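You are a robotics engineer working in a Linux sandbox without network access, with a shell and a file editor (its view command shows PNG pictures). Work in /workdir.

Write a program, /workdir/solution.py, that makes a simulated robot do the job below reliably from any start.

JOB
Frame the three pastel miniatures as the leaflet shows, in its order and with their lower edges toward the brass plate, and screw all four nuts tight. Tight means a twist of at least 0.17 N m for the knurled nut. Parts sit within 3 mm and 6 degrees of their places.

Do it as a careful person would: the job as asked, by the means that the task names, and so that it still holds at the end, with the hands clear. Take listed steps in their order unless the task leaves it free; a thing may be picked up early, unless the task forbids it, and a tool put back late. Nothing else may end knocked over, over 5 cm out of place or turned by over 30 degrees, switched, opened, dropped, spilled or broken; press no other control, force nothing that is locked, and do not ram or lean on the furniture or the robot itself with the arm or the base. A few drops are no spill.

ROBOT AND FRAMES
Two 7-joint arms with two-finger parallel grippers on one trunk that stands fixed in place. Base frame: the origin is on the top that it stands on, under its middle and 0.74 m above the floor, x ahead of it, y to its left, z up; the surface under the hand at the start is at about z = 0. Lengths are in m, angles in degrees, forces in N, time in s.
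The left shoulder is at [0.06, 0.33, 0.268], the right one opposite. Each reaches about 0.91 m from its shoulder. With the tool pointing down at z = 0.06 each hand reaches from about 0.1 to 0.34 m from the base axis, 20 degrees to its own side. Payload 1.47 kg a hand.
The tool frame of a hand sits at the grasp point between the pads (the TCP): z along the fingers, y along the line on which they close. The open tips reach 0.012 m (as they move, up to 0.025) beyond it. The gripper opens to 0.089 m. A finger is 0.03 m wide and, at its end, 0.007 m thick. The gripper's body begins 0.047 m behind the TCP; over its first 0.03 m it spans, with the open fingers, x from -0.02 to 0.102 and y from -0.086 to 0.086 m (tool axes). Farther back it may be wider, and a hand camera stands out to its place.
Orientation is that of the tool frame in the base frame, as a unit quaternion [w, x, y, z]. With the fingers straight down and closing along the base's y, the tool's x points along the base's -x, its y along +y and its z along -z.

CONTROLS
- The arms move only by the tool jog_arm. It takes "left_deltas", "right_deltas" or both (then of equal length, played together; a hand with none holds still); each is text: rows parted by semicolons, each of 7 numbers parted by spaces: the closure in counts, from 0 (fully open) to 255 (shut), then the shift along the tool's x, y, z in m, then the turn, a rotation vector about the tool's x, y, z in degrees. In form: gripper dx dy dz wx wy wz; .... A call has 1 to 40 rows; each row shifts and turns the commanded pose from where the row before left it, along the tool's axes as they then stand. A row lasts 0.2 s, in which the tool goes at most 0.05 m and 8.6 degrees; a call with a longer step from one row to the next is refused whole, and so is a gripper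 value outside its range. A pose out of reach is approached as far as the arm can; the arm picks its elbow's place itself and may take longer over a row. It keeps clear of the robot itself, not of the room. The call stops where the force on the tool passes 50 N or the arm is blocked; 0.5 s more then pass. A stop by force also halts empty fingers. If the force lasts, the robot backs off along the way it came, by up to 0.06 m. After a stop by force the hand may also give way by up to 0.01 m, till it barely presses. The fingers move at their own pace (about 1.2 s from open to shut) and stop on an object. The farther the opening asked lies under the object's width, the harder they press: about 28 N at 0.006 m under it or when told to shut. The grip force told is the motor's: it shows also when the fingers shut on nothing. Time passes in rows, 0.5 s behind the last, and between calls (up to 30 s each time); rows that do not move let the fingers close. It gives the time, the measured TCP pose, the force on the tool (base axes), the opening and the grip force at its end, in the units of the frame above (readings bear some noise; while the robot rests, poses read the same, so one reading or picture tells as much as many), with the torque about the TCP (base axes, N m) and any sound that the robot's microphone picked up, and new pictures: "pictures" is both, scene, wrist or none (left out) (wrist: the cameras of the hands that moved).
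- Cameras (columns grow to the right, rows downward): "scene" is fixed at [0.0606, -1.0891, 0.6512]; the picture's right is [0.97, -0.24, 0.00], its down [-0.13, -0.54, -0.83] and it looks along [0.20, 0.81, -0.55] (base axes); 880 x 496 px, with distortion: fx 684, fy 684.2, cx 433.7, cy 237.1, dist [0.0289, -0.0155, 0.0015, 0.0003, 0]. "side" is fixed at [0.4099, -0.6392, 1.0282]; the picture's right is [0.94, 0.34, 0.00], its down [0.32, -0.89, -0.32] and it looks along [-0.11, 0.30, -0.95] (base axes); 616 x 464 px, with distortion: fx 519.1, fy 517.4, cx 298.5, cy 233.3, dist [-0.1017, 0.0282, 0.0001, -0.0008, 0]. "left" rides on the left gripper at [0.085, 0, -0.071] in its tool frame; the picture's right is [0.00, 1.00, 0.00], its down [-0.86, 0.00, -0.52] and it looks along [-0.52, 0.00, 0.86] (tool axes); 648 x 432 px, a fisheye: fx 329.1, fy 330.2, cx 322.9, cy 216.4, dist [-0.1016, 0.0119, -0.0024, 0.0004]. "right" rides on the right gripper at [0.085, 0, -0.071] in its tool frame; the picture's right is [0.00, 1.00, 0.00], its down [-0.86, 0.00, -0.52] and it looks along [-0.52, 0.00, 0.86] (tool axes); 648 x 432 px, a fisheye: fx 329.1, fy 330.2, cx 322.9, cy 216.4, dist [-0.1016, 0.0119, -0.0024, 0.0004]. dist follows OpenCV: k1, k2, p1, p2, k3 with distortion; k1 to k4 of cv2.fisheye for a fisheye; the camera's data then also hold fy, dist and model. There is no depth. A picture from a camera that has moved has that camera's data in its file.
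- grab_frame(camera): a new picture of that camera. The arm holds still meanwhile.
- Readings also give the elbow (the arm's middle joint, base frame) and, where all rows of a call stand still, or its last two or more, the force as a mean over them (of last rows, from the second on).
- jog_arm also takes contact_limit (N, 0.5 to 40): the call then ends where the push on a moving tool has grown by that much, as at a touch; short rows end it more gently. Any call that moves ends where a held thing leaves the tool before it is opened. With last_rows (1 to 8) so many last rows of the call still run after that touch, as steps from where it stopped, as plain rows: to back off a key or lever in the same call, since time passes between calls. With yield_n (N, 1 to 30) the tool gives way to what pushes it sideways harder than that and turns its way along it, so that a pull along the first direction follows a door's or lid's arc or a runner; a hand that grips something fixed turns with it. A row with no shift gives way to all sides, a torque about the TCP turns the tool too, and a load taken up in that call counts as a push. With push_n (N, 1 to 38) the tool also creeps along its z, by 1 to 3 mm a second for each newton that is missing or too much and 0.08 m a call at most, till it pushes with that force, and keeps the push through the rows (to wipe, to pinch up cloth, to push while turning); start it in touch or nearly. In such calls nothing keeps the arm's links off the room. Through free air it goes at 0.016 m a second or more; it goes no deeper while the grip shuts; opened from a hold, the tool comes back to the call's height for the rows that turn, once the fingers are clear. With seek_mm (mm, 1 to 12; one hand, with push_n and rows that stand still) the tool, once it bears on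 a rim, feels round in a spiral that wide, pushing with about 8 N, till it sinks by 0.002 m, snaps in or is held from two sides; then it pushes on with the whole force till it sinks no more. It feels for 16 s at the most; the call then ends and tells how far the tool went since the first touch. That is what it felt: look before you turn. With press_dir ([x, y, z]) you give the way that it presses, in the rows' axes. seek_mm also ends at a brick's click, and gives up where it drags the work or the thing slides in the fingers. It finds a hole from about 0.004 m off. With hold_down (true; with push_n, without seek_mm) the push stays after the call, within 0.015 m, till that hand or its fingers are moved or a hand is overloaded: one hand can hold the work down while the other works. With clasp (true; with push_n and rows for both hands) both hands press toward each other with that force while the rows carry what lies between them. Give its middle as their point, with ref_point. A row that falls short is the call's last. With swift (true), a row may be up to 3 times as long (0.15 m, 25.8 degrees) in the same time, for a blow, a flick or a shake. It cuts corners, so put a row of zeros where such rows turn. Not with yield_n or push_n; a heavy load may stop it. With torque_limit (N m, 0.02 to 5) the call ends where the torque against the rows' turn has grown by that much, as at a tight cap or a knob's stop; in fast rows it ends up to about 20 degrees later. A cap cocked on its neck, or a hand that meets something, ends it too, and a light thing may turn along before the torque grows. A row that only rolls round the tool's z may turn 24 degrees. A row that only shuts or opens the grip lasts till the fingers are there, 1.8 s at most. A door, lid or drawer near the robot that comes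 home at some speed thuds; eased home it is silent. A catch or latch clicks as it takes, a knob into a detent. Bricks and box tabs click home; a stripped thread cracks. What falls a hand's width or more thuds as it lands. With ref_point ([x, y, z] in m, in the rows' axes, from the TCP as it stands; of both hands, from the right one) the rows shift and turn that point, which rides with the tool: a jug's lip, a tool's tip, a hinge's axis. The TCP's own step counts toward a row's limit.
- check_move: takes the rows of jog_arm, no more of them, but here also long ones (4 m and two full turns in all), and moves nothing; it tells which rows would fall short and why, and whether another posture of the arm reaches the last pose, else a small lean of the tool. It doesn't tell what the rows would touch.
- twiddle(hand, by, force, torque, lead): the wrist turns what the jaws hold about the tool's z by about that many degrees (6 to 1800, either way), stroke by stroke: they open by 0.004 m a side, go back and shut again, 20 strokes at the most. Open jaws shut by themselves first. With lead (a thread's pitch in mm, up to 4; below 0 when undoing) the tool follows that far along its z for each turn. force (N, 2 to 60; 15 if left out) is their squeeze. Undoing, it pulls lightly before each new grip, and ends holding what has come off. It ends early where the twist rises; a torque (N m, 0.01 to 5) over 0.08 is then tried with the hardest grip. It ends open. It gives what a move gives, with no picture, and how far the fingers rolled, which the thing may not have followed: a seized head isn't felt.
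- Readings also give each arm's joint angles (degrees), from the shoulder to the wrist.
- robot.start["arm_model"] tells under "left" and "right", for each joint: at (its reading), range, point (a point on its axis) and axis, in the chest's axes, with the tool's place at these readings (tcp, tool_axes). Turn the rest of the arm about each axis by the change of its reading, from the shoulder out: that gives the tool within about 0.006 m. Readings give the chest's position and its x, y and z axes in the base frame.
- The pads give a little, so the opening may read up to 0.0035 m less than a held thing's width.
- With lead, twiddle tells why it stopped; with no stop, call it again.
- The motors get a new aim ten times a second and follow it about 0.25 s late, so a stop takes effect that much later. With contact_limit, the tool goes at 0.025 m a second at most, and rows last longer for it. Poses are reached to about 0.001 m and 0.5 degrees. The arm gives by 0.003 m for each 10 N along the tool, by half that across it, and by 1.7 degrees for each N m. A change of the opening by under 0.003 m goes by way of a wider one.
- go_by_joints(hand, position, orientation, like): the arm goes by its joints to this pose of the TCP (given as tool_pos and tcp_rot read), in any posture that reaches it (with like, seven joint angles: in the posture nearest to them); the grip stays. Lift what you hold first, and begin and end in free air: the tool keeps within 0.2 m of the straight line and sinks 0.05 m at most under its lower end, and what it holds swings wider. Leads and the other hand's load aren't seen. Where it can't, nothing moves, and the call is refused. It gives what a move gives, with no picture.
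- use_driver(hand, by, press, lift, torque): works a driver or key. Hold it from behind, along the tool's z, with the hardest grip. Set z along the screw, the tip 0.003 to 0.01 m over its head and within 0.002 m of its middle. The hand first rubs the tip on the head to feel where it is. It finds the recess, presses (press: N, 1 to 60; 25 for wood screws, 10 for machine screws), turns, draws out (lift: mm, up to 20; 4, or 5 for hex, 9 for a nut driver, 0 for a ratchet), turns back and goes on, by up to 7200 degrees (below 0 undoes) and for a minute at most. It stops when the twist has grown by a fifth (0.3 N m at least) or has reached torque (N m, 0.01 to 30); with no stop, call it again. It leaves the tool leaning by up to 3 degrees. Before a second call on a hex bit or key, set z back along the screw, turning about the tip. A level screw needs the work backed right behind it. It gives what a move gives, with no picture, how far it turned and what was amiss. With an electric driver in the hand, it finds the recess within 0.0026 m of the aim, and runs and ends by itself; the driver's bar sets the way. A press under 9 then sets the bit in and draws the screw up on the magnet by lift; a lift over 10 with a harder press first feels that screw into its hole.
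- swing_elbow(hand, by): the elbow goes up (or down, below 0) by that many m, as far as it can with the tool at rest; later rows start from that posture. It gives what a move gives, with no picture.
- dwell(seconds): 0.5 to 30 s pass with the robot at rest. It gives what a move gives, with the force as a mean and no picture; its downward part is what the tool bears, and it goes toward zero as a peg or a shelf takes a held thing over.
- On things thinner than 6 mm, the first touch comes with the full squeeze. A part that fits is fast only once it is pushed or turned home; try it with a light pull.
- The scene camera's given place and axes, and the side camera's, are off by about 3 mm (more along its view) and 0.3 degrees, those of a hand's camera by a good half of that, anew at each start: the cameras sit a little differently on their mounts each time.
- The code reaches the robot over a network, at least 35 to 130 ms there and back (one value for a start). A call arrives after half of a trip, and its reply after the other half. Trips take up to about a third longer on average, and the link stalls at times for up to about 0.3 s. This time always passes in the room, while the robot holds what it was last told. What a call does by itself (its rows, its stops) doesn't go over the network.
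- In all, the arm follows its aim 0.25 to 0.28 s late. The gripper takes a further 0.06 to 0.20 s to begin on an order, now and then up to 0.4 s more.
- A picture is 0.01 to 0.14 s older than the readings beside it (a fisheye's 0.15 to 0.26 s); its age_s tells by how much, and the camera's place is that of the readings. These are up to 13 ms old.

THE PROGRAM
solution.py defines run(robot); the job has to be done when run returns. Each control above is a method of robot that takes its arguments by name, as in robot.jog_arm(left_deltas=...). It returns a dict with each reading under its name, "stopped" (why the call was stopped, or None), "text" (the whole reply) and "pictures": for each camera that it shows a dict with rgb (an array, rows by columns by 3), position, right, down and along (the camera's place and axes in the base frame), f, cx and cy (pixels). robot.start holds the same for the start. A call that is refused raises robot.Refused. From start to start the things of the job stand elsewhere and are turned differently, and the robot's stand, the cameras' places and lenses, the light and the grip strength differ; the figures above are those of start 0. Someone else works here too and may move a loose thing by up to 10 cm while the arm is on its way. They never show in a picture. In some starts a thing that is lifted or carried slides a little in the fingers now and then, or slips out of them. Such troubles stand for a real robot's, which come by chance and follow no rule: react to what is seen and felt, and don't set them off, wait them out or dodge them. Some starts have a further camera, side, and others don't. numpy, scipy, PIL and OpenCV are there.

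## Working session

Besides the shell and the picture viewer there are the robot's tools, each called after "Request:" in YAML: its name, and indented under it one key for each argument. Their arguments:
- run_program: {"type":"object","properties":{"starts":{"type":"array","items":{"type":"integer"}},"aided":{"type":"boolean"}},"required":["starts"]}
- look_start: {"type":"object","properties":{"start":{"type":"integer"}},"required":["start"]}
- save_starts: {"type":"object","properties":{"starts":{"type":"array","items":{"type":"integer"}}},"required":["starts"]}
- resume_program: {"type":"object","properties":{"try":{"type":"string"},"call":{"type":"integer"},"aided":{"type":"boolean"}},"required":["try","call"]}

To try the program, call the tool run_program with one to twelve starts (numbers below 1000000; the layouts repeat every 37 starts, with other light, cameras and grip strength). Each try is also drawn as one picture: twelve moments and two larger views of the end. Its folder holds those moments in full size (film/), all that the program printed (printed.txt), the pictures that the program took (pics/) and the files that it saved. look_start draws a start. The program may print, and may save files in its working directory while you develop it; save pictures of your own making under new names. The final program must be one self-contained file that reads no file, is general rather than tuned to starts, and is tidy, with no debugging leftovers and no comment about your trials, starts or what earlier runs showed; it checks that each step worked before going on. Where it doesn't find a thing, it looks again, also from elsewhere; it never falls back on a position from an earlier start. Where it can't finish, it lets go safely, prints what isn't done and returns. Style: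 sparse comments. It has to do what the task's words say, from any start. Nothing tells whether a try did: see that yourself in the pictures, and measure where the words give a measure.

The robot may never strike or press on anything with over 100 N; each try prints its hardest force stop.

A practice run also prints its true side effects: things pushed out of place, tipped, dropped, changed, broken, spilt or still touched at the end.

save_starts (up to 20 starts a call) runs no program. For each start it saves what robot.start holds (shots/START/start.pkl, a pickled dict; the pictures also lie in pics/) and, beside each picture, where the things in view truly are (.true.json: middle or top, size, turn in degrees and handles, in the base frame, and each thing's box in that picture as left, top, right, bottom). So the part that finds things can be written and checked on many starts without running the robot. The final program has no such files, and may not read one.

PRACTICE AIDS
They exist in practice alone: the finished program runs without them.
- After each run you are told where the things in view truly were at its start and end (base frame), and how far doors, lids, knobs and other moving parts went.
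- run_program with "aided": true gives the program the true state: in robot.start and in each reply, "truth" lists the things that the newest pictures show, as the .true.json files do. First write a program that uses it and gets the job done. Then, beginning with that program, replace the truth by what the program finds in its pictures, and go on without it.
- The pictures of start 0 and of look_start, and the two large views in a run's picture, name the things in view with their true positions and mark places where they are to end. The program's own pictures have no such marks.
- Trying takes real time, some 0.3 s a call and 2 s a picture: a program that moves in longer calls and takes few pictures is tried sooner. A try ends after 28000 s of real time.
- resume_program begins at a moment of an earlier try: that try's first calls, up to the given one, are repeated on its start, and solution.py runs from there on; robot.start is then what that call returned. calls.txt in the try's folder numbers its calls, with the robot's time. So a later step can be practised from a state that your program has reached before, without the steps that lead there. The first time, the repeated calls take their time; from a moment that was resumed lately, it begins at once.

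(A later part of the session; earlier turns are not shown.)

```bash
cd /workdir && cat dev/p0_head.py dev/p5_parts.py dev/p7_bench.py
```

```text
"""Frames three miniatures: sets them into their windows, adds the spacer bars and the pane, tightens the nuts."""
import collections
import contextlib
import copy
import itertools

import cv2
import numpy as np
from scipy.spatial import ConvexHull
from scipy.spatial.transform import Rotation

X, Y, Z = np.eye(3)

# Lengths in m, angles in degrees. A part's origin is the middle of its top face, with x across it and y
# toward its upper edge. The frame's origin is on its mat: x along the windows, y away from the brass plate.
OVERTURNED, STANDING = "overturned miniature", ("edgewise miniature", "endwise miniature")
SIZE = {"miniature": (0.054, 0.076, 0.011), OVERTURNED: (0.054, 0.076, 0.011),
        STANDING[0]: (0.011, 0.076, 0.054), STANDING[1]: (0.011, 0.054, 0.076),
        "bar": (0.018, 0.116, 0.013), "edgewise bar": (0.013, 0.116, 0.018),
        "nut": (0.025, 0.025, 0.016), "pane": (0.26, 0.12, 0.004), "frame": (0.26, 0.12, 0.015)}
ORDER = ("sunset", "birch", "moonlight")
NEEDED = {**dict.fromkeys(ORDER, 1), "bar": 2, "pane": 1, "nut": 4}
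BOARD_TOP, MAT_TOP, REST_TOP, STUD_TOP = 0.010, 0.025, 0.038, 0.050
WINDOW_X, WINDOW_Y, WINDOW_HALF, WINDOW_DEPTH = (-0.072, 0.0, 0.072), 0.004, (0.029, 0.040), 0.003
STUDS = np.array([[-0.119, -0.045], [0.119, 0.045], [0.119, -0.045], [-0.119, 0.045]])
BOARD_MIDDLE, BOARD_HALF = np.array([0, -0.055]), np.array([0.38, 0.15])
PANE_STAND = (-0.275, -0.055)
OPEN = 0.0889
THREAD_PITCH, THREAD_TURNS, TWIST = 0.001, 6, 0.24


class Trouble(Exception):
    """A step did not go as planned; whoever catches it looks again."""


# ---------------------------------------------------------------- finding the loose parts
# Redness, yellowness and lightness against the grey board, in bands from a miniature's upper edge to its lower.
LOOKS = {"sunset": [[0.21, 0.24, 0.26, 0.26, 0.21, -0.12, -0.17, -0.10, 0.10, 0.11],
                    [-0.08, 0.02, 0.14, 0.25, 0.28, -0.19, -0.22, -0.07, 0.22, 0.23],
                    [0.26, 0.30, 0.31, 0.33, 0.31, -0.01, 0.01, 0.10, 0.29, 0.29]],
         "birch": [[0.19, 0.18, 0.20, 0.20, 0.13, 0.03, 0.03, 0.24, 0.30, 0.38],
                   [0.57, 0.59, 0.63, 0.60, 0.40, 0.18, 0.14, 0.37, 0.45, 0.56],
                   [0.16, 0.18, 0.18, 0.16, 0.09, -0.01, -0.07, 0.00, -0.03, -0.16]],
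         "moonlight": [[-0.24, -0.24, -0.21, -0.24, -0.25, -0.26, -0.36, -0.23, -0.28, -0.39],
                       [-0.55, -0.56, -0.50, -0.56, -0.59, -0.59, -0.56, -0.33, -0.42, -0.58],
                       [-0.45, -0.44, -0.36, -0.47, -0.50, -0.49, -0.28, 0.02, -0.10, -0.30]]}
CELL, GRAIN = 0.002, 0.0005


def kind_of(name):
    return "miniature" if name in ORDER else name


def tints(rgb):
    r, g, b = np.moveaxis(np.log(rgb + 6), -1, 0)
    return np.stack([r - g, (r + g) / 2 - b, (r + g + b) / 3], -1)


def clarity(view, points):
    """How well the view shows these points of a level surface; 1 is just enough."""
    way = view.eye - points
    distance = np.linalg.norm(way, axis=-1)
    inside = np.minimum(cv2.distanceTransform(view.usable, cv2.DIST_L2, 3) / 20, 1)
    return (way[..., 2] / distance) ** 6 / distance ** 4 / 3 * view.sample(view.project(points), inside)


def chart(views, ground):
    """The tints on a grid of points as the views together show them, and the clarity there."""
    weights = [clarity(view, ground) for view in views]
    total = sum(weights) + 1e-9
    rgb = sum(view.sample(view.project(ground)) * weight[..., None] for view, weight in zip(views, weights))
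    return tints(rgb / total[..., None]).astype(np.float32), total


def edges_by_heading(image, shown):
    """For every fifth degree, how plainly the chart's tint changes that way at each cell, from 0 to 1."""
    inner = cv2.erode(shown.astype(np.uint8), np.ones((3, 3), np.uint8))[..., None]
    x, y = (cv2.Sobel(image / np.float32([0.08, 0.13, 0.2]), -1, dx, 1 - dx, scale=0.25) * inner for dx in (0, 1))
    xx, xy, yy = (x * x).sum(2), (x * y).sum(2), (y * y).sum(2)
    edges = {}
    for yaw in range(0, 180, 5):
        c, s = np.float32(rot(Z, yaw)[:2, 0])
        across = np.clip(c * c * xx + 2 * c * s * xy + s * s * yy, 0, xx + yy)
        plain = np.clip(np.sqrt(across) - 1.2 * np.sqrt(xx + yy - across), 0, 1)
        edges[yaw] = cv2.dilate(plain, np.ones((2, 2), np.uint8), anchor=(0, 0))
    return edges


def gathered(image, offsets):
    """At each cell, the image's mean over these offsets from it."""
    cells = np.round(offsets[:, :2] / CELL - 0.5).astype(int)
    pad = np.abs(cells).max()
    padded, (n, m) = np.pad(image, pad), image.shape
    return sum(padded[i:i + n, j:j + m] for i, j in cells + pad) / len(cells)


def peaks(score, least, most):
    tops = np.argwhere((score > least) & (score == cv2.dilate(score, np.ones((5, 5), np.uint8))))
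    kept = []
    for at in sorted(map(tuple, tops), key=lambda at: -score[at]):
        if len(kept) < most and all(np.hypot(*np.subtract(at, other)) * CELL > 0.018 for other in kept):
            kept.append(at)
    return kept


def spot_boxes(kind, edges, image):
    """Cells and yaws at which the chart shows the outline of a miniature, a bar or the pane."""
    half, scores, light = np.array(SIZE[kind][:2]) / 2, [], image[..., 2]
    pits = np.clip((cv2.blur(light, (9, 9)) - cv2.blur(light, (2, 2), anchor=(0, 0))) / 0.3, 0, 1)
    for yaw in edges:
        R, sides = rot(Z, yaw), []
        for a, b in ((0, 1), (1, 0)):
            line = np.linspace(-1, 1, int(half[b] / 0.004) + 2)[:, None] * (half[b] - 0.003) * R[:, b]
            sides += [gathered(edges[(yaw + 90 * a) % 180], line + side * half[a] * R[:, a]) for side in (1, -1)]
        ends = gathered(pits, STUDS[:2, 1:] * R[:, 1]) if kind == "bar" else np.minimum(*sides[2:])
        scores.append((sum(sides) / 2 + np.minimum(*sides[:2]) + ends) / 4)
    return [(at, 5 * int(np.argmax([score[at] for score in scores]))) for at in peaks(np.max(scores, 0), 0.55, 7)]


def spot_nuts(edges, image, shown):
    """Cells at which the chart shows something small and round, or small and golden."""
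    ring = np.array([rot(Z, yaw) @ X for yaw in range(0, 360, 20)])
    circular = sum(gathered(edges[20 * i % 180], 0.012 * ring[i:i + 1]) for i in range(18)) / 18
    gold = np.clip(image[..., 1] - 1.5 * np.abs(image[..., 0] - 0.1), 0, 0.7) * shown
    golden = cv2.blur(gold, (7, 7)) - np.max([gathered(gold, 0.023 * ring[i:i + 3]) for i in range(0, 18, 3)], 0)
    return [(at, 0) for at in peaks(np.float32((np.maximum(circular, 0.4 + golden) + 0.3 * golden) * shown), 0.65, 9)]


def best_views(views, point, most=3):
    ranked = sorted(((clarity(view, point[None])[0], i) for i, view in enumerate(views)), reverse=True)
    return [views[i] for clear, i in ranked[:most] if clear > 0.3]


def hollowness(views, T):
    """How much darker a face is at T than round about it, in the view that faces it best; None if none does."""
    points = apply(T, np.vstack([circle(0, 0, 0, radius, 12)[:, 0] for radius in (0.0015, 0.0072)]))
    facing = [(unit(view.eye - T[:3, 3]) @ T[:3, 2], i) for i, view in enumerate(views)
              if view.shows(view.project(points)).all()]
    if not facing or max(facing)[0] < 0.3:
        return None
    view = views[max(facing)[1]]
    light = tints(view.sample(view.project(points)))[:, 2]
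    return np.median(light[12:]) - light[:12].mean()


def flipped(kind, T):
    return T @ turned_about([0, 0, -SIZE[kind][2] / 2], X, 180)


def middle_of(kind, T):
    return apply(T, [0, 0, -SIZE[kind][2] / 2])


def name_picture(views, T, grey, pane):
    """Which miniature lies at T, if any: its name, and T with y toward its upper edge."""
    points = sheet(T @ pose([0, 0.0019, 0]), 0.022, 0.0361, 0.0038)[:, :-1]
    image, clear = chart(views, points)
    veiled = sum(clarity(view, points) * behind(view.eye, points.reshape(-1, 3), [pane]).reshape(clear.shape)
                 for view in views) / clear
    weight = (clear > 1e-6)[..., None] + 1e-9
    seen = (clear > 1e-6).mean(0).reshape(10, 2).min(1) > 0.4
    if seen.sum() < 7:
        return None
    bands = ((np.dstack([image - grey, veiled]) * weight).sum(0) / weight.sum(0)).reshape(10, 2, 4).mean(1)[seen]
    veil = bands[:, 3:]
    # The pane pales what lies under it and the hand's shadow makes the lightness slope; neither must count.
    shading, matches = np.c_[np.vander(np.flatnonzero(seen), 2), veil * (np.ptp(veil) > 0.3)], []
    for name, turn in itertools.product(ORDER, (0, 180)):
        look = np.array(LOOKS[name]).T[::1 if turn else -1][seen] * (1 - 0.55 * veil) - 0.04 * veil * X
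        a, b = ((c - shading @ np.linalg.pinv(shading) @ c * Z - c.mean(0) * [0.6, 0.6, 0]) / [0.06, 0.1, 0.2]
                for c in (look, bands[:, :3]))
        strength = np.clip((a * b).sum() / (a * a).sum(), 0.6, 1.4)
        matches.append((np.sqrt(np.mean((b / strength - a) ** 2)), name, turn))
    (mismatch, name, turn), (second, _, _) = sorted(matches)[:2]
    return (name, T @ pose(R=rot(Z, turn))) if mismatch < min(1.2, 0.7 * second) else None


def grain(view, T, margin=0):
    """The fine detail of a miniature's face as if seen from straight above, with a margin of so many cells."""
    pixels = view.project(sheet(T, 0.025 + margin * GRAIN, 0.036 + margin * GRAIN, GRAIN))
    image, shown = np.log(view.sample(pixels) + 6), view.shows(pixels)[..., None].astype(np.float32)
    smooth = cv2.GaussianBlur(image * shown, (0, 0), 4) / (cv2.GaussianBlur(shown, (0, 0), 4)[..., None] + 1e-6)
    return np.clip(image - smooth, -0.25, 0.25) * shown


def match_face(view, T, face, motions):
    """Slides T, and tries these other motions of it, till the face seen earlier lies on the view's; also how well."""
    def slid(T, margin):
        likeness = cv2.matchTemplate(grain(view, T, margin), face, cv2.TM_CCORR_NORMED)
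        likeness = cv2.resize(likeness, None, fx=5, fy=5, interpolation=cv2.INTER_CUBIC)
        at = np.unravel_index(likeness.argmax(), likeness.shape)
        return T @ pose([*((np.array(at) - 2) / 5 - margin) * GRAIN, 0]), float(likeness[at])

    steps = np.array(list(itertools.product((0, 1, -1), repeat=len(motions)))) @ motions
    best = max((slid(T @ twist(size * step), 32) for size in (1, 2) for step in steps), key=lambda found: found[1])
    for size in (0.5, 0.5, 0.25, 0.25, 0.12, 0.06):
        best = max((slid(best[0] @ twist(size * step), 8) for step in steps), key=lambda found: found[1])
    return best


def is_brown(views, T, grey):
    points = sheet(T, 0.003, 0.051, 0.003).reshape(-1, 3)
    seen = np.vstack([tints(view.sample(view.project(points)))[view.shows(view.project(points))] for view in views])
    red, _, light = np.median(seen, 0) - grey if len(seen) else np.zeros(3)
    return red > 0.08 and light < red / 2


def is_bare_wood(views, kind, T, grey):
    image, clear = chart(views, sheet(T, *np.array(SIZE[kind][:2]) / 2 - 0.0045, 0.0038))
    if (clear > 1e-6).mean() < 0.6:
        return False
    low, (red, yellow, light), high = np.percentile(image[clear > 1e-6] - grey, (10, 50, 90), axis=0)
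    return red > 0.13 and yellow > 0.28 and light > -0.5 and (high - low)[:2].max() < 0.15


def is_golden(views, T, grey):
    points = middle_of("nut", T) + np.vstack([circle(0, 0, 0.004, r, 12)[:, 0] for r in (0.004, 0.008, 0.0105)])
    seen = [tints(view.sample(view.project(points)))[view.shows(view.project(points))] - grey for view in views]
    return any(np.percentile(t[:, 1] - t[:, 0] + 0.4 * np.maximum(t[:, 2], 0), 70) > 0.35 for t in seen if len(t))


# ---------------------------------------------------------------- the bench: what is where

def stud_boxes(frame):
    return [box(frame @ pose([*stud, STUD_TOP - MAT_TOP]), (0.006, 0.006, STUD_TOP - MAT_TOP)) for stud in STUDS]


class Part:
    def __init__(self, kind, name, T=None, support=1.0):
        self.kind, self.name, self.T, self.support = kind, name, T, support
        self.seat, self.face, self.tight = None, None, False

    @property
    def middle(self):
        return middle_of(self.kind, self.T)

    @property
    def squared(self):
        """Its pose once the pads have closed on it: a bar rolls until its sides are upright."""
        roll = np.degrees(np.arctan2(self.T[2, 0], self.T[2, 2])) if self.name == "bar" else 0
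        return self.T @ turned_about([0, 0, -SIZE[self.kind][2] / 2], Y, roll)

    def may_be(self, name):
        return name == self.name or (name in ORDER and self.kind in (OVERTURNED, *STANDING))

    def is_near(self, other, distance):
        return other.T is not None and np.linalg.norm((other.middle - self.middle)[:2]) < distance

    def lies_on(self, other):
        return (self.name != other.name and self.middle[2] > other.middle[2] + 0.003
                and room_to_boxes(self.balls(), [other.box()]) < 0.003)

    def balls(self):
        return placed(self.T, part_balls(self.kind))

    def box(self, margin=0.0):
        return box(self.T, np.add(SIZE[self.kind], [2 * margin, 2 * margin, 0]))


class Bench:
    GAZE = unit([-0.26, 0, 0.966])

    def __init__(self, robot):
        self.robot = robot
        readings = dict(robot.start)
        self.left, self.right = self.hands = [Hand(robot, side, readings) for side in ("left", "right")]
        self.frame = self.board = self.leaflet = self.grey = None
        self.pane = Part("pane", "pane")
        self.parts, self.failed, self.visits, self.kept_free = [self.pane], [], [], MAST

    @property
    def main(self):
        return self.by_reach(self.frame[:3, 3])[0]

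    @property
    def stand(self):
        """Where the pane lies while it is on its rests."""
        return self.board @ pose([*PANE_STAND, REST_TOP + SIZE["pane"][2]], rot(Z, -90))

    def seated(self):
        return [p for p in self.parts if p.seat is not None]

    def other(self, hand):
        return self.right if hand is self.left else self.left

    def fixtures(self):
        """The table and, once the board is known, what stands round it: rests, leaflet, wall, peg rail, shelf."""
        boxes = [block(np.eye(4), [-2, -2, -1], [2, 2, 0])]
        if self.board is not None:
            B, (x, y) = self.board, PANE_STAND
            boxes += [block(B, [*BOARD_MIDDLE - BOARD_HALF, -0.1], [*BOARD_MIDDLE + BOARD_HALF, BOARD_TOP]),
                      *(box(B @ pose([x, y + side, REST_TOP]), (0.07, 0.01, 0.03)) for side in (-0.072, 0.072)),
                      self.leaflet_box(),
                      block(B, [-2, 0.32, 0], [2, 1, 2]), block(B, [-0.53, 0.23, 0.38], [0.13, 1, 0.52]),
                      block(B, [-2, 0.07, 0.7], [2, 1, 2])]
        return boxes

    def leaflet_box(self):
        if self.leaflet is None:
            return block(self.board @ pose([0, 0.105, 0.006], LEAFLET_SLOPE), [-0.285, -0.007, -0.3], [0.285, 0.31, 0])
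        return block(self.leaflet @ pose(R=LEAFLET_SLOPE), [-0.213, -0.007, -0.3], [0.213, 0.3, 0.003])

    def frame_boxes(self):
        return [] if self.frame is None else [box(self.frame, SIZE["frame"]), *stud_boxes(self.frame)]

    def part_boxes(self, *but):
        return [p.box(0 if p.seat is not None else 0.002) for p in self.parts if p.T is not None and p not in but]

    def off_board(self, points):
        """How far each point lies outside the board's two pairs of edges."""
        return np.abs(apply(inv(self.board), points)[..., :2] - BOARD_MIDDLE) - BOARD_HALF

    def resting(self, kind, middle, yaw, on_side=False):
        """The poses a part can lie in with its middle over this point: flat, propped up, or on top of things."""
        (w, l, t), R = SIZE[kind], rot(Z, yaw)
        span = (t, 0.004 if kind == "nut" else l) if on_side else (w, l)
        foot = sheet(pose(R=R), *np.array(span) / 2, min(span) / 12).reshape(-1, 3)
        foot = foot[np.linalg.norm(foot, axis=1) < (0.0115 if kind == "nut" else l)]
        others = [p.box() for p in self.parts if p.T is not None and (p.kind != "pane" or middle[2] > 0.024)
                  and (not kind.endswith(kind_of(p.name)) or np.linalg.norm((p.middle - middle)[:2]) > 0.015)]
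        bare, poses = self.fixtures()[:2], []
        near = [b for b in self.fixtures()[2:4] + self.frame_boxes() + others
                if room_to_boxes(np.array([[*middle, l / 2 + w / 4]]), [b]) < 0.02]
        for boxes in [bare, bare + near][:1 + bool(near)]:
            for aside in 0.004 * np.vstack([0 * Z, self.board[:3, :2].T, -self.board[:3, :2].T]):
                T = shifted(settled(foot, middle + aside, (w if on_side else t) / 2, boxes), -aside)
                T = T @ pose(R=R @ rot(Y, 90 * on_side)) @ pose([0, 0, t / 2])
                if all(distance > 0.003 or angle > 0.3 / l for distance, angle in (gap(T, P) for P in poses)):
                    poses.append(T)
        return poses

    def space(self, hand, *but, alone=False):
        """What the hand must avoid; alone supposes the other arm has been parked."""
        other = self.other(hand)
        balls = other.balls()
        if alone and not other.parked:
            T, q = self.parking(other)[0]
            balls = np.vstack([other.chain.balls(q)[1], placed(T, other.shape())])
        return Space(hand, balls, self.fixtures() + self.frame_boxes() + self.part_boxes(*but))

    def travel(self, hand, q, goal):
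        """Takes the empty hand to the goal, at these joint angles; tells if it got there."""
        route = self.space(hand).route(hand.joints, q, hand.shape())
        if route is not None:
            with contextlib.suppress(Trouble):
                for stop in route[:-1]:
                    hand.swing(stop, hand.chain.forward(stop)[0])
                hand.swing(q, goal)
                return True
        return False

    def go(self, hand, *poses):
        """Goes to the first pose, in a posture that also serves the others."""
        postures = self.space(hand).postures(poses, hand.shape())
        return any(self.travel(hand, q, poses[0]) for q in itertools.islice(postures, 4))

    def carry(self, hand, *poses):
        found = self.space(hand).carry(hand.joints, hand.aim, poses, hand.shape())
        if found is None:
            raise Trouble(f"there is no way to carry the {hand.load.name}")
        hand.move(*found[0], step=0.025)

    def parking(self, hand):
        """Tool poses and joint angles at which the hand can wait, those most out of the other arm's way first."""
        if hand.waits is None:
            space, shape = Space(hand, MAST, self.fixtures()), hand_balls(OPEN)
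            busy = np.linspace(self.other(hand).chain.shoulder, apply(self.board, [0.05, -0.1, 0]), 6)
            spots = [pose(hand.chain.shoulder * [1, 1, 0] + rot(Z, a) @ [span, 0, 0.26], downward(a + turn))
                     for a in range(-120, 121, 10) for span, turn in ((0.42, 0), (0.3, 0), (0.3, 90), (0.3, -90))]
            spots = [T for T in spots
                     if abs(apply(inv(self.board), T[:3, 3])[0]) < 0.85 and space.tool_room(T, shape) > 0.06]
            spots.sort(key=lambda T: -room_to_balls(placed(T, shape), np.c_[busy, np.zeros(6)]))
            found = ((T, q) for T in spots for q in itertools.islice(space.postures([T], shape, 0.06), 1))
            hand.waits = list(itertools.islice(found, 8))
        return hand.waits

    def park(self, hand):
        """Takes the hand out of the other one's way; if need be, it first goes back the way it came."""
        trail = hand.trail[-12:]
        while not (hand.parked or any(self.go(hand, T) for T, _ in self.parking(hand))):
            if not trail:
                raise Trouble(f"the {hand.side} hand has no place to wait")
            q = trail.pop()
            self.travel(hand, q, hand.chain.forward(q)[0])
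        hand.parked, hand.trail = True, []

    def try_park(self, hand):
        with contextlib.suppress(Trouble):
            self.park(hand)

    def look(self, hand):
        view = hand.look()
        view.blank(np.vstack([MAST, self.other(hand).balls(opaque=True), hand.balls()[:26]]))
        return view

    def gazes(self, hand, target, distance, yaws, leans=(0, 12, -12, 25, -25)):
        """Tool poses from which the camera has the target in the free half of its picture."""
        outward = (target - hand.chain.shoulder) * [1, 1, 0]
        for lean, yaw in itertools.product(leans, yaws):
            R = rot(np.cross(outward, Z), lean) @ downward(yaw)
            yield pose(target - R @ (hand.mount[:3, 3] + distance * self.GAZE), R)

    def look_at(self, hand, target, distance, yaws=None):
        if yaws is None:
            now, outward = heading(hand.aim[:3, 0]), heading(target - hand.chain.shoulder)
            yaws = sorted(outward + np.arange(-135, 136, 45), key=lambda yaw: abs(wrapped(yaw - now)))
        for T in self.gazes(hand, target, distance, yaws):
            if self.space(hand).tool_room(T, hand.shape()) > 0.025 and self.go(hand, T):
                return self.look(hand)
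        return None

    def look_from(self, hand, eye, points):
        """A picture from this very place, with the points clear of the fingers."""
        across, now = np.cross(eye - hand.chain.shoulder, Z), heading(hand.aim[:3, 0])
        for lean, turn in itertools.product((0, 15, -15, 30), sorted(range(-180, 180, 30), key=abs)):
            R = rot(across, lean) @ downward(now + turn)
            T = pose(eye - R @ hand.mount[:3, 3], R)
            x, y, z = apply(inv(T @ hand.mount), points).T
            if ((np.abs(x) < z) & (y > -0.62 * z) & (y < 0.16 * z)).all():
                if self.space(hand).tool_room(T, hand.shape()) > 0.02 and self.go(hand, T):
                    return self.look(hand)
        return None

    def by_reach(self, point):
        return sorted(self.hands, key=lambda hand: abs(np.linalg.norm((point - hand.chain.shoulder)[:2]) - 0.42))

    def glances(self):
        """The pictures of the start, then new ones from higher up and turned aside."""
        start = self.robot.start["pictures"]
        for name in sorted(start, key=lambda name: name not in ("left", "right")):
            view = View(start[name])
            view.blank(np.vstack([hand.balls() for hand in self.hands]))
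            yield view
        for hand in self.hands:
            place, yaw = hand.aim[:3, 3] + 0.07 * Z, heading(hand.aim[:3, 0])
            for turn in (0, 60, 120, -60, -120):
                if self.go(hand, pose(place, downward(yaw + turn))):
                    yield self.look(hand)

    def find_frame(self):
        for view in self.glances():
            likeness, T = spot_frame(view)
            if likeness > 0.6:
                T, support = fit_frame([view], T, radii=(6, 3))
                if support > 0.8:
                    self.frame, self.board = T, level(T, 0)
                    return
        raise Trouble("the frame is not in sight")

    def measure_frame(self, views, T, radii=(6, 3, 3)):
        """Fits the frame from T on, leaving out what its parts, the loose ones and the hands' loads hide."""
        hiders = [box(p.T if p.seat is None else T @ p.seat, np.add(SIZE[p.kind], [0.002, 0.002, 0]))
                  for p in self.parts if p.T is not None and p.kind != "pane"] + stud_boxes(T)
        hiders += [box(raised(h.pose @ h.hold, 0.001), np.add(SIZE[h.load.kind], 0.002)) for h in self.hands
                   if h.load and h.load.kind != "pane"]
        return fit_frame(views, T, hiders, radii)

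    def check_frame(self, views):
        T, support = self.measure_frame(views, self.frame)
        if support < 0.88:
            # The long edges alone make a fair fit, also of a frame that has slid along them.
            starts = [self.measure_frame(views, self.frame, (20, 12))[0]]
            starts += [self.frame @ pose(y * Y) for y in (0.005, -0.005)]
            starts += [T @ pose(x * X) for x in np.linspace(-0.016, 0.016, 9)]
            best = max((self.measure_frame(views, start) for start in starts), key=lambda found: found[1])
            T, support = best if best[1] > support + 0.04 else (T, support)
        if support < 0.6:
            likeness, T = spot_frame(views[0])
            T, support = self.measure_frame(views, T, (10, 5, 3)) if likeness > 0.4 else (T, 0)
            if support < 0.6 or gap(T, self.frame)[1] > 90:
                raise Trouble("the frame cannot be made out")
        distance, angle = gap(T, self.frame)
        self.frame = T
        for part in self.seated():
            part.T = T @ part.seat
        if distance > 0.012 or angle > 6:
            raise Trouble("the frame has moved")

    def look_over_frame(self):
        self.park(self.other(self.main))
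        view = self.look_at(self.main, self.frame[:3, 3], 0.2)
        if view:
            self.check_frame([view])

    def calibrate(self, hand):
        """Measures the frame from all round it, and with it the place of this hand's camera."""
        self.park(self.other(hand))
        outward, views = heading(self.frame[:3, 3] - hand.chain.shoulder), []
        for farther in (0, 0.05):
            for turn, x, distance in ((-140, 0.05, 0.19), (-70, -0.05, 0.24), (0, 0, 0.17), (70, 0.05, 0.24),
                                      (140, -0.05, 0.19)):
                yaws = outward + turn * np.array([1, 0.8, 0.6])
                views += filter(None, [self.look_at(hand, apply(self.frame, [x, 0, 0]), distance + farther, yaws)])
            frame, mount, support = fit_mount(views, self.frame, hand.mount)
            if len(views) >= 3 and support > 0.75:
                self.frame, hand.mount = frame, mount
                return views
            with contextlib.suppress(Trouble):
                self.check_frame(views[-1:])
            views = []
        raise Trouble("the frame could not be measured")

    def measure_fixtures(self, views):
        board, support = fit(views, level(self.frame, 0), board_outline, other_colour, [0.01, 0.01, 0, 0, 0, 3])
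        if support > 0.55:
            self.board = board
        tries = [fit(views, self.board @ pose([x, 0.12, 0.006]), leaflet_outline, whiter_inside,
                     [0.01, 0.01, 0, 0, 0, 2], (16, 8, 4), faint=0.06) for x in np.linspace(-0.06, 0.06, 7)]
        leaflet, support = max(tries, key=lambda found: found[1])
        if support > 0.75:
            self.leaflet = leaflet
```

```bash
cd /workdir && cat dev/p8_handle.py
```

```text
# ---------------------------------------------------------------- picking up and putting down

class Grip:
    """A way to hold a part: the tool's pose in the part's frame and the width between the pads.

    A part that lies the wrong way up is let go with a lean, from which it settles by itself."""

    def __init__(self, kind, yaw, pitch, slide, height, corner, endwise=False):
        w, l, t = SIZE[kind]
        lengthwise = kind.endswith("miniature") and yaw % 180 == 0
        self.width, self.pitch = l if lengthwise else w, pitch
        R = downward(yaw) @ rot(Y, pitch)
        tips = rot(Z, yaw) @ X * slide * (w if lengthwise else l) + (height - t) * Z
        tips += corner * np.sign(R[2, 0]) * R[:, 0] + (0.005 if 60 < abs(pitch) <= 90 else 0) * R[:, 2]
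        self.width = t if endwise else self.width
        self.T = pose(tips - reach(self.width) * R[:, 2], R @ rot(Z, 90 * endwise))
        self.cost = abs(pitch) / 15 + 6 * abs(slide) + 120 * height + 20 * corner + 0.8 * lengthwise + 5 * endwise
        if kind in ("edgewise bar", *STANDING):
            self.lean = turned_about([w / 2, 0, -t], Y, 35 if kind in STANDING else 48)
        elif abs(pitch) > 90 or endwise:
            self.lean = raised(turned_about(-t / 2 * Z, R[:, 1], -np.sign(pitch) * 90), (w - t) / 2)
        else:
            self.lean = turned_about(-t / 2 * Z, R[:, 1], -np.sign(pitch) * np.clip(abs(pitch) - 45, 0, 35))


class TurningGrip(Grip):
    """Takes an overturned miniature at a slant, to stand it on its far edge so that it topples face up."""

    def __init__(self, slope, yaw, pitch, slide):
        super().__init__(OVERTURNED, yaw, pitch, slide, 0.0035 + 0.005 * abs(np.sin(np.radians(pitch))), 0.01)
        w, l, t = SIZE[OVERTURNED]
        foot, across = -unit(self.T[:3, 2] * [1, 1, 0]) * (w + l - self.width) / 2 - t * Z, self.T[:3, 1]
        self.lean = turned_about(foot, across, np.sign(pitch) * slope) @ turned_about(-t / 2 * Z, across, 180)


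class RoughGrip:
    """Takes a nut from above at a given heading, however it lies, only to get it out of a corner."""

    def __init__(self, T, yaw, pitch, aside):
        R, half = downward(yaw) @ rot(Y, pitch), SIZE["nut"][2] / 2 * Z
        rims = apply(T, np.vstack(NUT_RIMS)[:, 0])
        self.width = np.ptp(rims @ R[:, 1])
        tips = middle_of("nut", T) + aside * R[:, 0] + 0.004 * R[:, 2]
        self.T = inv(T) @ pose(tips - reach(self.width) * R[:, 2], R)
        self.lean = raised(pose(-half, T[:3, :3]) @ pose(half), np.ptp(rims[:, 2]) / 2 - half[2])


def all_grips(kind):
    if kind == OVERTURNED:
        ways = itertools.product((62, 70), (60, 55, 50, -35), (0, 0.12, 0.24), (90, 270, 0, 180))
        return [TurningGrip(slope, yaw, pitch, -np.sign(pitch) * slide) for slope, pitch, slide, yaw in ways]
    yaws = {"miniature": (90, 270, 0, 180), "nut": range(0, 360, 15)}.get(kind, (90, 270))
    slides = (0,) if kind == "nut" else (0, 0.15, -0.15, 0.3, -0.3)
    ways = [way for way in itertools.product(yaws, range(-45, 46, 15), slides, (0.004, 0.0065), (0, 0.01))
            if way[1] or not way[4]]
    if kind != "nut":
        ways += itertools.product(yaws, (0,), (0.43, -0.43, 0.52, -0.52), (0.004,), (0,))
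    else:
        ways += itertools.product(yaws, (60, -60, 75, -75, 90, -90), slides, (0.007, 0.011), (0,))
        ways += itertools.product(yaws, (135, -135), slides, (0.0105, 0.0085), (-0.01,))
        ways += itertools.product(yaws, (90, -90), slides, (0.008,), (0,), (True,))
    if kind in ("edgewise bar", *STANDING):
        ways = itertools.product(yaws, (0, 15, -15), slides, (max(0.0115, SIZE[kind][2] - 0.014),), (0,))
    return sorted((Grip(kind, *way) for way in ways), key=lambda grip: grip.cost)


GRIPS = {kind: all_grips(kind) for kind in OUTLINES}


def backed(T, distance):
    return T @ pose([0, 0, -distance])


def loaded_shape(kind, width, hold):
    return np.vstack([hand_balls(width), placed(hold, part_balls(kind))])


class Pick:
    """A hand's way in to a grasp and out again, with its joint angles at the end."""

    def __init__(self, hand, grip, opening, hover, grasp, exits, last):
        self.hand, self.grip, self.opening, self.last = hand, grip, opening, last
        self.hover, self.grasp, self.exits = hover, grasp, exits


class Handler(Scout):
    CARRY, DROP, ROOMY, TIGHT, SHUT = 0.08, 0.011, 0.003, 0.0012, 0.002

    def way_out(self, part, grasp, width, space, margin):
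        """Sideways shifts after which the gripped part can be lifted, the shortest first."""
        overhangs, shut = self.fixtures() + self.part_boxes(part), hand_balls(width)
        asides = [sign * far * self.board[:3, 0] for far in (0.012, 0.022, 0.035, 0.05, 0.07) for sign in (1, -1)]
        for aside in [0 * X, *asides, grasp[:3, 2] * [-0.07, -0.07, 0]]:
            steps = [(share, 0.005) for share in (0.35, 0.7) if np.linalg.norm(aside) > 0.03]
            steps += [(1, up) for up in (0.009, 0.017, 0.025, 0.035, 0.05)]
            if all(min(space.tool_room(move @ grasp, shut), room_to_boxes(placed(move, part.balls()), overhangs))
                   > margin for move in (pose(share * aside + up * Z) for share, up in steps)):
                yield aside

    def approach(self, part, hand, grip, space, margin):
        """How the hand can come in for this grip and get the part out again, if there is room."""
        def room(opening):
            shape = hand_balls(opening)
            return min(self.ROOMY, *(space.tool_room(backed(grasp, back), shape) for back in (0, 0.012, 0.025, 0.05)))

        grasp = part.squared @ grip.T
        if space.tool_room(grasp, hand_balls(grip.width)) < margin:
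            return None
        if any(distance < 0.006 and angle < 20 for distance, angle in (gap(grasp, T) for T in self.failed)):
            return None
        opening = max(np.minimum(grip.width + np.array([0.022, 0.013, 0.008]), OPEN), key=room)
        if room(opening) < margin:
            return None
        for aside in self.way_out(part, grasp, grip.width, space, min(margin, self.TIGHT)):
            out, hover = shifted(grasp, aside + 0.005 * Z), shifted(backed(grasp, 0.05), aside + 0.03 * Z)
            top = raised(out, self.CARRY + SIZE[part.kind][2] - part.T[2, 3])
            q = space.posture([hover, grasp, top], hand_balls(opening))
            if q is not None and (margin < self.ROOMY or space.ease(q, [grasp, top]) > 0.008):
                exits = [raised(grasp, 0.005), out, top] if aside.any() else [top]
                return Pick(hand, grip, opening, hover, grasp, exits, space.follow(q, [grasp, top])[-1])
            if space.tool_room(hover, hand_balls(opening)) > 0.012:
                break
        return None

    def delivery(self, part, hold, width, goals, space, q, drop=0.0):
        """The first goal, raised by drop at most, at which a hand that holds the part so has room to let go."""
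        laden = loaded_shape(part.kind, width, hold)
        shape = loaded_shape(part.kind, width + 0.005, hold) if drop else hand_balls(width + 0.005)
        body, things = shape[shape[:, 2] < -0.06], space.boxes[2:]
        for goal in goals:
            if drop and room_to_boxes(placed(goal @ inv(hold), body), things) < 0.008:
                continue
            for height in np.arange(0, drop + 1e-4, 0.0015):
                T = raised(goal, height) @ inv(hold)
                if space.tool_room(T, shape) > 0.0005:
                    if space.carry(q, space.chain.forward(q)[0], [self.above(part, goal) @ inv(hold), T], laden):
                        return raised(goal, height)
                    break
        return None

    def above(self, part, goal):
        return raised(goal, self.CARRY + SIZE[part.kind][2] - goal[2, 3])

    def free_spots(self, part, hand):
        """Flat, open places within easy reach of this hand and of the one that works at the frame."""
        w, l, t = SIZE[part.kind]
        radius = np.hypot(w, l) / 2
        boxes = self.fixtures()[2:] + self.frame_boxes() + self.part_boxes(part)
        points = sheet(self.board @ pose([0.1, -0.16, 0]), 0.42, 0.22, 0.02).reshape(-1, 3)
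        off = self.off_board(points).max(1)
        points[:, 2] = np.where(off < 0, BOARD_TOP, 0) + t
        spans = [np.linalg.norm((points - h.chain.shoulder)[:, :2], axis=1) for h in (self.main, hand)]
        good = (np.abs(off) > radius + 0.006) & (spans[0] > 0.27) & (spans[0] < 0.66) & (spans[1] > 0.25)
        spots = []
        for point, span in zip(points[good], np.abs(np.array(spans) - 0.44).max(0)[good]):
            ball = np.array([[*point, radius]])
            room = min(room_to_boxes(ball, boxes), room_to_balls(ball, MAST) - 0.06,
                       room_to_balls(ball, self.kept_free) - 0.01)
            if room > 0.008:
                outward = abs(apply(inv(self.board), point)[1] - BOARD_MIDDLE[1])
                spots.append((span - 4 * min(room, 0.035) + 0.1 * outward, point))
        return [pose(point, rot(Z, yaw)) for _, point in sorted(spots, key=lambda s: s[0])[:40:4]
                for yaw in range(0, 360, 45)]

    def picks(self, part):
        """Ways to pick the part up, with whether it can go straight to a seat or must be laid down first."""
        main, spaces = self.main, {hand: self.space(hand, part, alone=True) for hand in self.hands}
        if part.kind in ("miniature", "bar") or (part.kind == "nut" and tilt_of(part.T) < 5):
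            seats = self.seats(part)
            for margin, grip in itertools.product((self.ROOMY, self.TIGHT), GRIPS[part.kind]):
                if grip.cost > 3 or (part.kind == "nut" and grip.pitch):
                    continue
                pick = self.approach(part, main, grip, spaces[main], margin)
                if pick and self.delivery(part, inv(grip.T), grip.width, seats, spaces[main], pick.last) is not None:
                    yield pick, True
        spots = {hand: self.free_spots(part, hand) for hand in self.hands}
        ways = itertools.product((0, 0.004, -0.004, 0.008, -0.008), (0, 20, -20, 35, -35), range(0, 360, 15))
        rough = [RoughGrip(part.T, heading(self.frame[:3, 0]) + yaw, pitch, aside)
                 for aside, pitch, yaw in ways if part.kind == "nut"] + GRIPS["miniature"] * (part.kind == OVERTURNED)
        for grips, margin in itertools.product((GRIPS[part.kind], rough), (self.ROOMY, self.TIGHT)):
            for grip, hand in itertools.product(grips, self.by_reach(part.middle)):
                pick = self.approach(part, hand, grip, spaces[hand], margin)
                if pick and self.delivery(part, inv(grip.T), grip.width, [T @ grip.lean for T in spots[hand]],
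                                          spaces[hand], pick.last, self.DROP) is not None:
                    yield pick, False

    def shoves(self, part):
        """Hands, and the poses between which their shut fingers can push the part out of a corner."""
        def rooms(way):
            return [room_to_boxes(placed(pose(far * way), balls), walls) for far in (0.015, 0.035, 0.07, 0.11)]

        balls, shut = part.balls(), hand_balls(self.SHUT)
        floor = max(0, (balls[:, 2] - balls[:, 3]).min())
        walls = self.fixtures()[1 if floor < BOARD_TOP / 2 else 2:] + self.frame_boxes() + self.part_boxes(part)
        ways = [rot(Z, heading(part.T[:3, 1]) + turn) @ X for turn in range(0, 360, 15 if part.kind == "nut" else 90)]
        ways = [way for way in ways if min(rooms(way)[:2]) > -0.005]
        for way, hand in itertools.product(sorted(ways, key=lambda way: -np.minimum(rooms(way), 0.03).sum()),
                                           self.by_reach(part.middle)):
            space, rear = self.space(hand, part, alone=True), ((balls[:, :3] - part.middle) @ way - balls[:, 3]).min()
            for aside, turn in itertools.product((0, 0.005, -0.005, 0.01, -0.01, 0.014, -0.014), (90, -90)):
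                tips = part.middle + (rear - 0.015) * way + aside * np.cross(Z, way)
                start = pose([*tips[:2], floor + 0.005 + reach(self.SHUT)], downward(heading(way) + turn))
                end = shifted(start, 0.045 * way)
                stations = raised(start, 0.02), start, between(start, end, 0.5), end
                if all(space.tool_room(T, shut) > 0.001 for T in stations):
                    yield hand, start, end

    def push(self, hand, start, end):
        """Pushes with the shut fingers from start to end; tells whether the hand could get there."""
        self.park(self.other(hand))
        hand.open(self.SHUT)
        if not self.go(hand, raised(start, 0.04), start, end):
            return False
        if hand.feel(start, 4) > 0.002 or hand.feel(end, 6) > 0.002:
            raise Trouble("the fingers met something that does not slide")
        hand.move(between(end, start, 0.3), raised(start, 0.05), step=0.01)
        return True

    def seats(self, part):
        """Where the part may go, as the frame now lies; turned copies where its symmetry allows."""
        t = SIZE[part.kind][2]
        if part.kind == "miniature":
            places = [pose([WINDOW_X[ORDER.index(part.name)], WINDOW_Y, t - WINDOW_DEPTH])]
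        elif part.kind == "bar":
            places = [pose([x, 0, t], rot(Z, yaw)) for x in (STUDS[0, 0], STUDS[1, 0]) for yaw in (0, 180)]
        else:
            places = [pose([*stud, t + STUD_TOP - MAT_TOP], rot(Z, yaw)) for stud in STUDS for yaw in range(0, 360, 45)]
        taken = [p.seat[:2, 3] for p in self.seated() if p.kind == part.kind]
        return [self.frame @ T for T in places if all(np.linalg.norm(T[:2, 3] - at) > 0.02 for at in taken)]

    def reach_for(self, part):
        """Brings a hand over the part; tells how it will take it, and whether it can then go straight to a seat."""
        for _ in range(2):
            for pick, direct in itertools.islice(self.picks(part), 12):
                self.park(self.other(pick.hand))
                pick.hand.open(pick.opening)
                if self.go(pick.hand, pick.hover, pick.grasp, pick.exits[-1]):
                    if pick.hand.reaches([pick.grasp, *pick.exits]):
                        return pick, direct
                    self.failed.append(pick.grasp)
            self.look_again(part)
        if any(self.push(*shove) for shove in self.shoves(part)):
            raise Trouble(f"the {part.name} had to be pushed into the open")
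        raise Trouble(f"no hand could get at the {part.name}")

    def look_again(self, part):
        views = self.look_round(part.middle)
        if part not in self.parts:
            raise Trouble(f"the {part.name} is not where it was seen")
        return views

    def sidestep(self, hand):
        space, shape = self.space(hand), hand.shape()
        for side in (0.05, -0.05, 0.025, -0.025):
            T = raised(hand.aim @ pose([0, side, 0]), 0.01)
            q = hand.chain.solve(T, hand.joints)
            if q is not None and space.arm_room(q, shape, 0.012) > 0:
                return hand.move(T, step=0.04)

    def take(self, part):
        """Picks the part up; gives the hand, and whether it can go straight to a seat."""
        earlier = self.look_again(part) if part.kind == "nut" and tilt_of(part.T) > 5 else []
        pick, direct = self.reach_for(part)
        hand, grip, planned = pick.hand, pick.grip, part.T
        views = [self.look(hand)]
        self.sidestep(hand)
        views.append(self.look(hand))
        self.locate(part, views, earlier)
        self.notice(views, part.middle, 0.13, but=part)
        pick, expected = self.approach(part, hand, grip, self.space(hand, part), 0.0), part.T
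        if not pick or gap(planned, expected)[1] > 25:
            self.failed.append(part.squared @ grip.T)
            raise Trouble(f"the {part.name} needs another grip")
        hand.open(pick.opening)
        hand.move(pick.hover, backed(pick.grasp, 0.05), backed(pick.grasp, 0.028), step=0.03)
        views.append(self.look(hand))
        self.locate(part, views[-1:], views[:-1] + earlier)
        if np.linalg.norm(part.middle - middle_of(part.kind, expected)) > 0.003 or gap(expected, part.T)[1] > 10:
            raise Trouble(f"the {part.name} is not where it was seen")
        if part.kind == "miniature":
            part.face = max((grain(view, part.T) for view in views), key=lambda face: np.abs(face).sum())
        grasp = part.squared @ grip.T
        self.failed.append(grasp)
        hand.move(backed(grasp, 0.026))
        if hand.feel(grasp, 4) > 0.002:
            raise Trouble(f"the fingers met something on their way to the {part.name}")
        hand.open(grip.width - 0.01, rows=3)
        as_planned = abs(hand.read("opening") - grip.width + 0.001) < 0.003
        rolled_over = part.name == "bar" and tilt_of(part.T) > 15 and 0.011 < hand.read("opening") < 0.021
        if not (hand.holds and (as_planned or rolled_over)):
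            raise Trouble(f"the fingers did not close on the {part.name}")
        self.failed.pop()
        missed = apply(inv(grasp), hand.aim[:3, 3]) * [1, 0, 1]
        hand.load, hand.hold, hand.grip, part.T = part, shifted(inv(grip.T), -missed), grip, None
        hand.move(raised(hand.aim, 0.004), *pick.exits, step=0.012)
        return hand, direct and as_planned

    @staticmethod
    def gauge(hand, view):
        """Measures how the part lies between the pads, where it may have slid and turned."""
        part, hold = hand.load, hand.hold
        if part.kind == "miniature":
            motions = np.array([[0, 0, 0.004, 0, 0, 0], [0, 0, 0, *0.1 * hold[1, :3]]])
            T, support = match_face(view, view.tool @ hold, part.face, motions)
        else:
            pivot = pose(middle_of(part.kind, hold))
            outline, start = outline_at(inv(pivot) @ hold, OUTLINES[part.kind]), view.tool @ pivot
            doubt = [0.004, 0.0005, 0.002, 0.5, 5, 0.5]
            T, support = fit([view], start, outline, other_colour, doubt, (4, 3))
            slides = itertools.product((0, 0.006, -0.006, 0.012, -0.012), (0, 0.005), (0, 0.2, -0.2))
            for x, z, pitch in sorted(slides, key=lambda slide: np.abs(slide) @ [1, 1, 0.03]):
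                if support < 0.8:
                    slid = fit([view], start @ twist([x, 0, z, 0, pitch, 0]), outline, other_colour, doubt, (12, 6, 3))
                    T, support = slid if slid[1] > support + 0.04 else (T, support)
            T = T @ inv(pivot) @ hold
        if support < 0.6:
            raise Trouble(f"the {part.name} cannot be made out in the fingers")
        hand.hold = inv(view.tool) @ T

    @staticmethod
    def let_go(hand, by):
        hand.open(hand.read("opening") + by, rows=2)
        hand.move(backed(hand.aim, 0.02), raised(backed(hand.aim, 0.03), 0.055), step=0.02)

    def lay_down(self, hand):
        part, grip = hand.load, hand.grip
        spots = [T @ grip.lean for T in self.free_spots(part, hand)]
        goal = self.delivery(part, hand.hold, grip.width, spots, self.space(hand), hand.joints, self.DROP)
        if goal is None:
            raise Trouble(f"there is no place to lay the {part.name} down")
        self.carry(hand, self.above(part, goal) @ inv(hand.hold), goal @ inv(hand.hold))
        view = self.look(hand)
        with contextlib.suppress(Trouble):
            self.gauge(hand, view)
        T = goal @ inv(hand.hold)
        hand.move(raised(T, 0.012), step=0.025)
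        hand.feel(raised(T, -0.006 if isinstance(grip, RoughGrip) else -0.002), 3)
        self.let_go(hand, 0.006 if part.kind == "edgewise bar" else 0.012)

    def line_up(self, hand, entry):
        """Brings the held part to just above where it enters its seat; gives the seat in the frame's axes."""
        part = hand.load
        goal = self.delivery(part, hand.hold, hand.grip.width, self.seats(part), self.space(hand), hand.joints)
        if goal is None:
            raise Trouble(f"the {part.name} cannot reach its seat")
        seat = inv(self.frame) @ goal
        self.carry(hand, self.above(part, goal) @ inv(hand.hold), goal @ inv(hand.hold))
        for height in (0.012, 0.004):
            view = self.look(hand)
            self.gauge(hand, view)
            self.check_frame([view])
            hand.move(raised(self.frame @ seat, entry + height) @ inv(hand.hold), step=0.015)
        return seat

    def insert(self, hand):
        part = hand.load
        entry = WINDOW_DEPTH if part.kind == "miniature" else STUD_TOP - MAT_TOP
        for _ in range(3):
            seat = self.line_up(hand, entry)
            goal = self.frame @ seat @ inv(hand.hold)
            hand.feel(raised(goal, -0.003), 6)
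            hand.press(6, 18 if hand.pose[2, 3] - goal[2, 3] > 0.006 else 6)
            if hand.pose[2, 3] - goal[2, 3] < 0.0018:
                break
            hand.move(self.above(part, self.frame @ seat) @ inv(hand.hold), step=0.01)
        else:
            raise Trouble(f"the {part.name} does not go into its seat")
        hand.move(raised(hand.aim, 0.0005))
        self.let_go(hand, 0.007 if part.kind == "miniature" else 0.005)
        part.seat, part.T = seat, self.frame @ seat
        self.check_seats(hand)

    def sits(self, part, view):
        if part.kind == "miniature":
            T, support = match_face(view, part.T, part.face, np.array([[0, 0, 0, 0, 0, 0.05]]))
        else:
            hiders = self.part_boxes(part) + self.frame_boxes()
            T, support = fit([view], part.T, OUTLINES["bar"], other_colour, [0.002, 0.002, 0, 0, 0, 2], (5, 3), hiders)
        rim = rectangle(0, 0, *np.array(SIZE[part.kind][:2]) / 2)[:, 0]
        return support > 0.6 and np.abs(apply(inv(part.T) @ T, rim) - rim).max() < 0.0025

    def check_seats(self, hand):
        """Looks the frame over; a part that shows in its seat in none of the pictures counts as loose again."""
        doubted = self.seated()
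        for distance in (0.2, 0.17, 0.19, 0.15):
            target = np.mean([p.middle for p in doubted], 0) if distance == 0.2 else doubted[0].middle
            view = self.look_at(hand, target, distance)
            if view:
                self.check_frame([view])
                doubted = [part for part in doubted if not self.sits(part, view)]
                if not doubted:
                    return
        for part in doubted:
            part.seat = None
        raise Trouble(f"the {doubted[0].name} does not lie in its seat")

    def screw_on(self, hand):
        nut = hand.load
        for _ in range(3):
            seat = self.line_up(hand, 0)
            goal, free = self.frame @ seat @ inv(hand.hold), hand.strain()
            hand.feel(raised(goal, -0.006), 5)
            hand.press(5, 6)
            if hand.pose[2, 3] < goal[2, 3] - 0.001:
                break
            # A nut that the thread has caught holds the hand back.
            hand.move(raised(hand.aim, 0.004))
            if hand.strain()[2] < free[2] - 0.9:
                hand.move(raised(hand.aim, -0.004))
                break
            hand.move(self.above(nut, self.frame @ seat) @ inv(hand.hold), step=0.01)
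        else:
            raise Trouble("the nut does not go onto its stud")
        middle = middle_of("nut", hand.pose @ hand.hold)
        hand.open(SIZE["nut"][0] + 0.009, rows=3)
        hand.rest()
        self.start_nut(nut, seat)
        top = nut.T[2, 3] + THREAD_TURNS * THREAD_PITCH
        hand.move(self.over_nut(middle, top, heading(hand.aim[:3, 0])), step=0.003)
        self.tighten(hand, nut, THREAD_TURNS)

    def start_nut(self, nut, stud):
        nut.seat = pose([*stud[:2, 3], SIZE["bar"][2] + SIZE["pane"][2] + SIZE["nut"][2]])
        nut.T = self.frame @ nut.seat

    @staticmethod
    def over_nut(middle, top, yaw):
        return pose([*middle[:2], top - SIZE["nut"][2] + 0.004 + reach(SIZE["nut"][0])], downward(yaw))

    def tighten(self, hand, nut, turns):
        """Turns the nut under the hand till the twist rises, then feels whether it is down on the pane."""
        rolled, stopped = 0, ""
        while not stopped and rolled < 360 * (turns + 2):
            reply = hand.call("twiddle", hand=hand.side, by=float(np.clip(360 * turns - rolled + 120, 240, 900)),
                              force=15, torque=TWIST, lead=1000 * THREAD_PITCH)
            rolled, stopped = rolled + max(reply["fingers rolled"], 30), reply["stopped"] or ""
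            hand.aim, hand.asked = hand.pose, hand.read("opening")
        hand.move(raised(hand.aim, 0.04), step=0.015)
        height = self.touch(hand, nut.seat[:3, 3], 3)
        nut.tight = "rose to the torque" in stopped and abs(height) < 0.002
        if not nut.tight:
            raise Trouble(f"the nut is {1000 * height:.0f} mm high after {rolled / 360:.1f} turns ({stopped})")

    def retighten(self, nut):
        """Goes on with a nut that was started on its stud, if it is still there."""
        hand = self.main
        height = self.touch(hand, nut.seat[:3, 3], 3)
        if height < -0.003:
            self.parts.remove(nut)
            raise Trouble("the nut is not on its stud")
        hand.open(SIZE["nut"][0] + 0.012)
        for turn in (0, 90, -90, 180):
            T = self.over_nut(nut.middle, nut.T[2, 3] + height, heading(hand.aim[:3, 0]) + turn)
            if self.go(hand, raised(T, 0.04), T):
                hand.move(raised(T, 0.018))
                if not hand.feel(T, 4):
                    return self.tighten(hand, nut, height / THREAD_PITCH)
                break
        raise Trouble("the fingers do not get round the nut")

    def touch(self, hand, point, force):
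        """How far above this point on the frame the shut fingers first meet something."""
        point = apply(self.frame, point)
        hand.open(self.SHUT)
        for turn in (0, 90, -90, 180):
            T = pose(point + reach(self.SHUT) * Z, downward(heading(hand.aim[:3, 0]) + turn))
            if self.go(hand, raised(T, 0.04), T):
                hand.move(raised(T, 0.018))
                hand.feel(raised(T, -0.004), force)
                height = hand.pose[2, 3] - T[2, 3]
                hand.move(raised(T, 0.05), step=0.015)
                return height
        raise Trouble("the hand cannot get over the frame")
```

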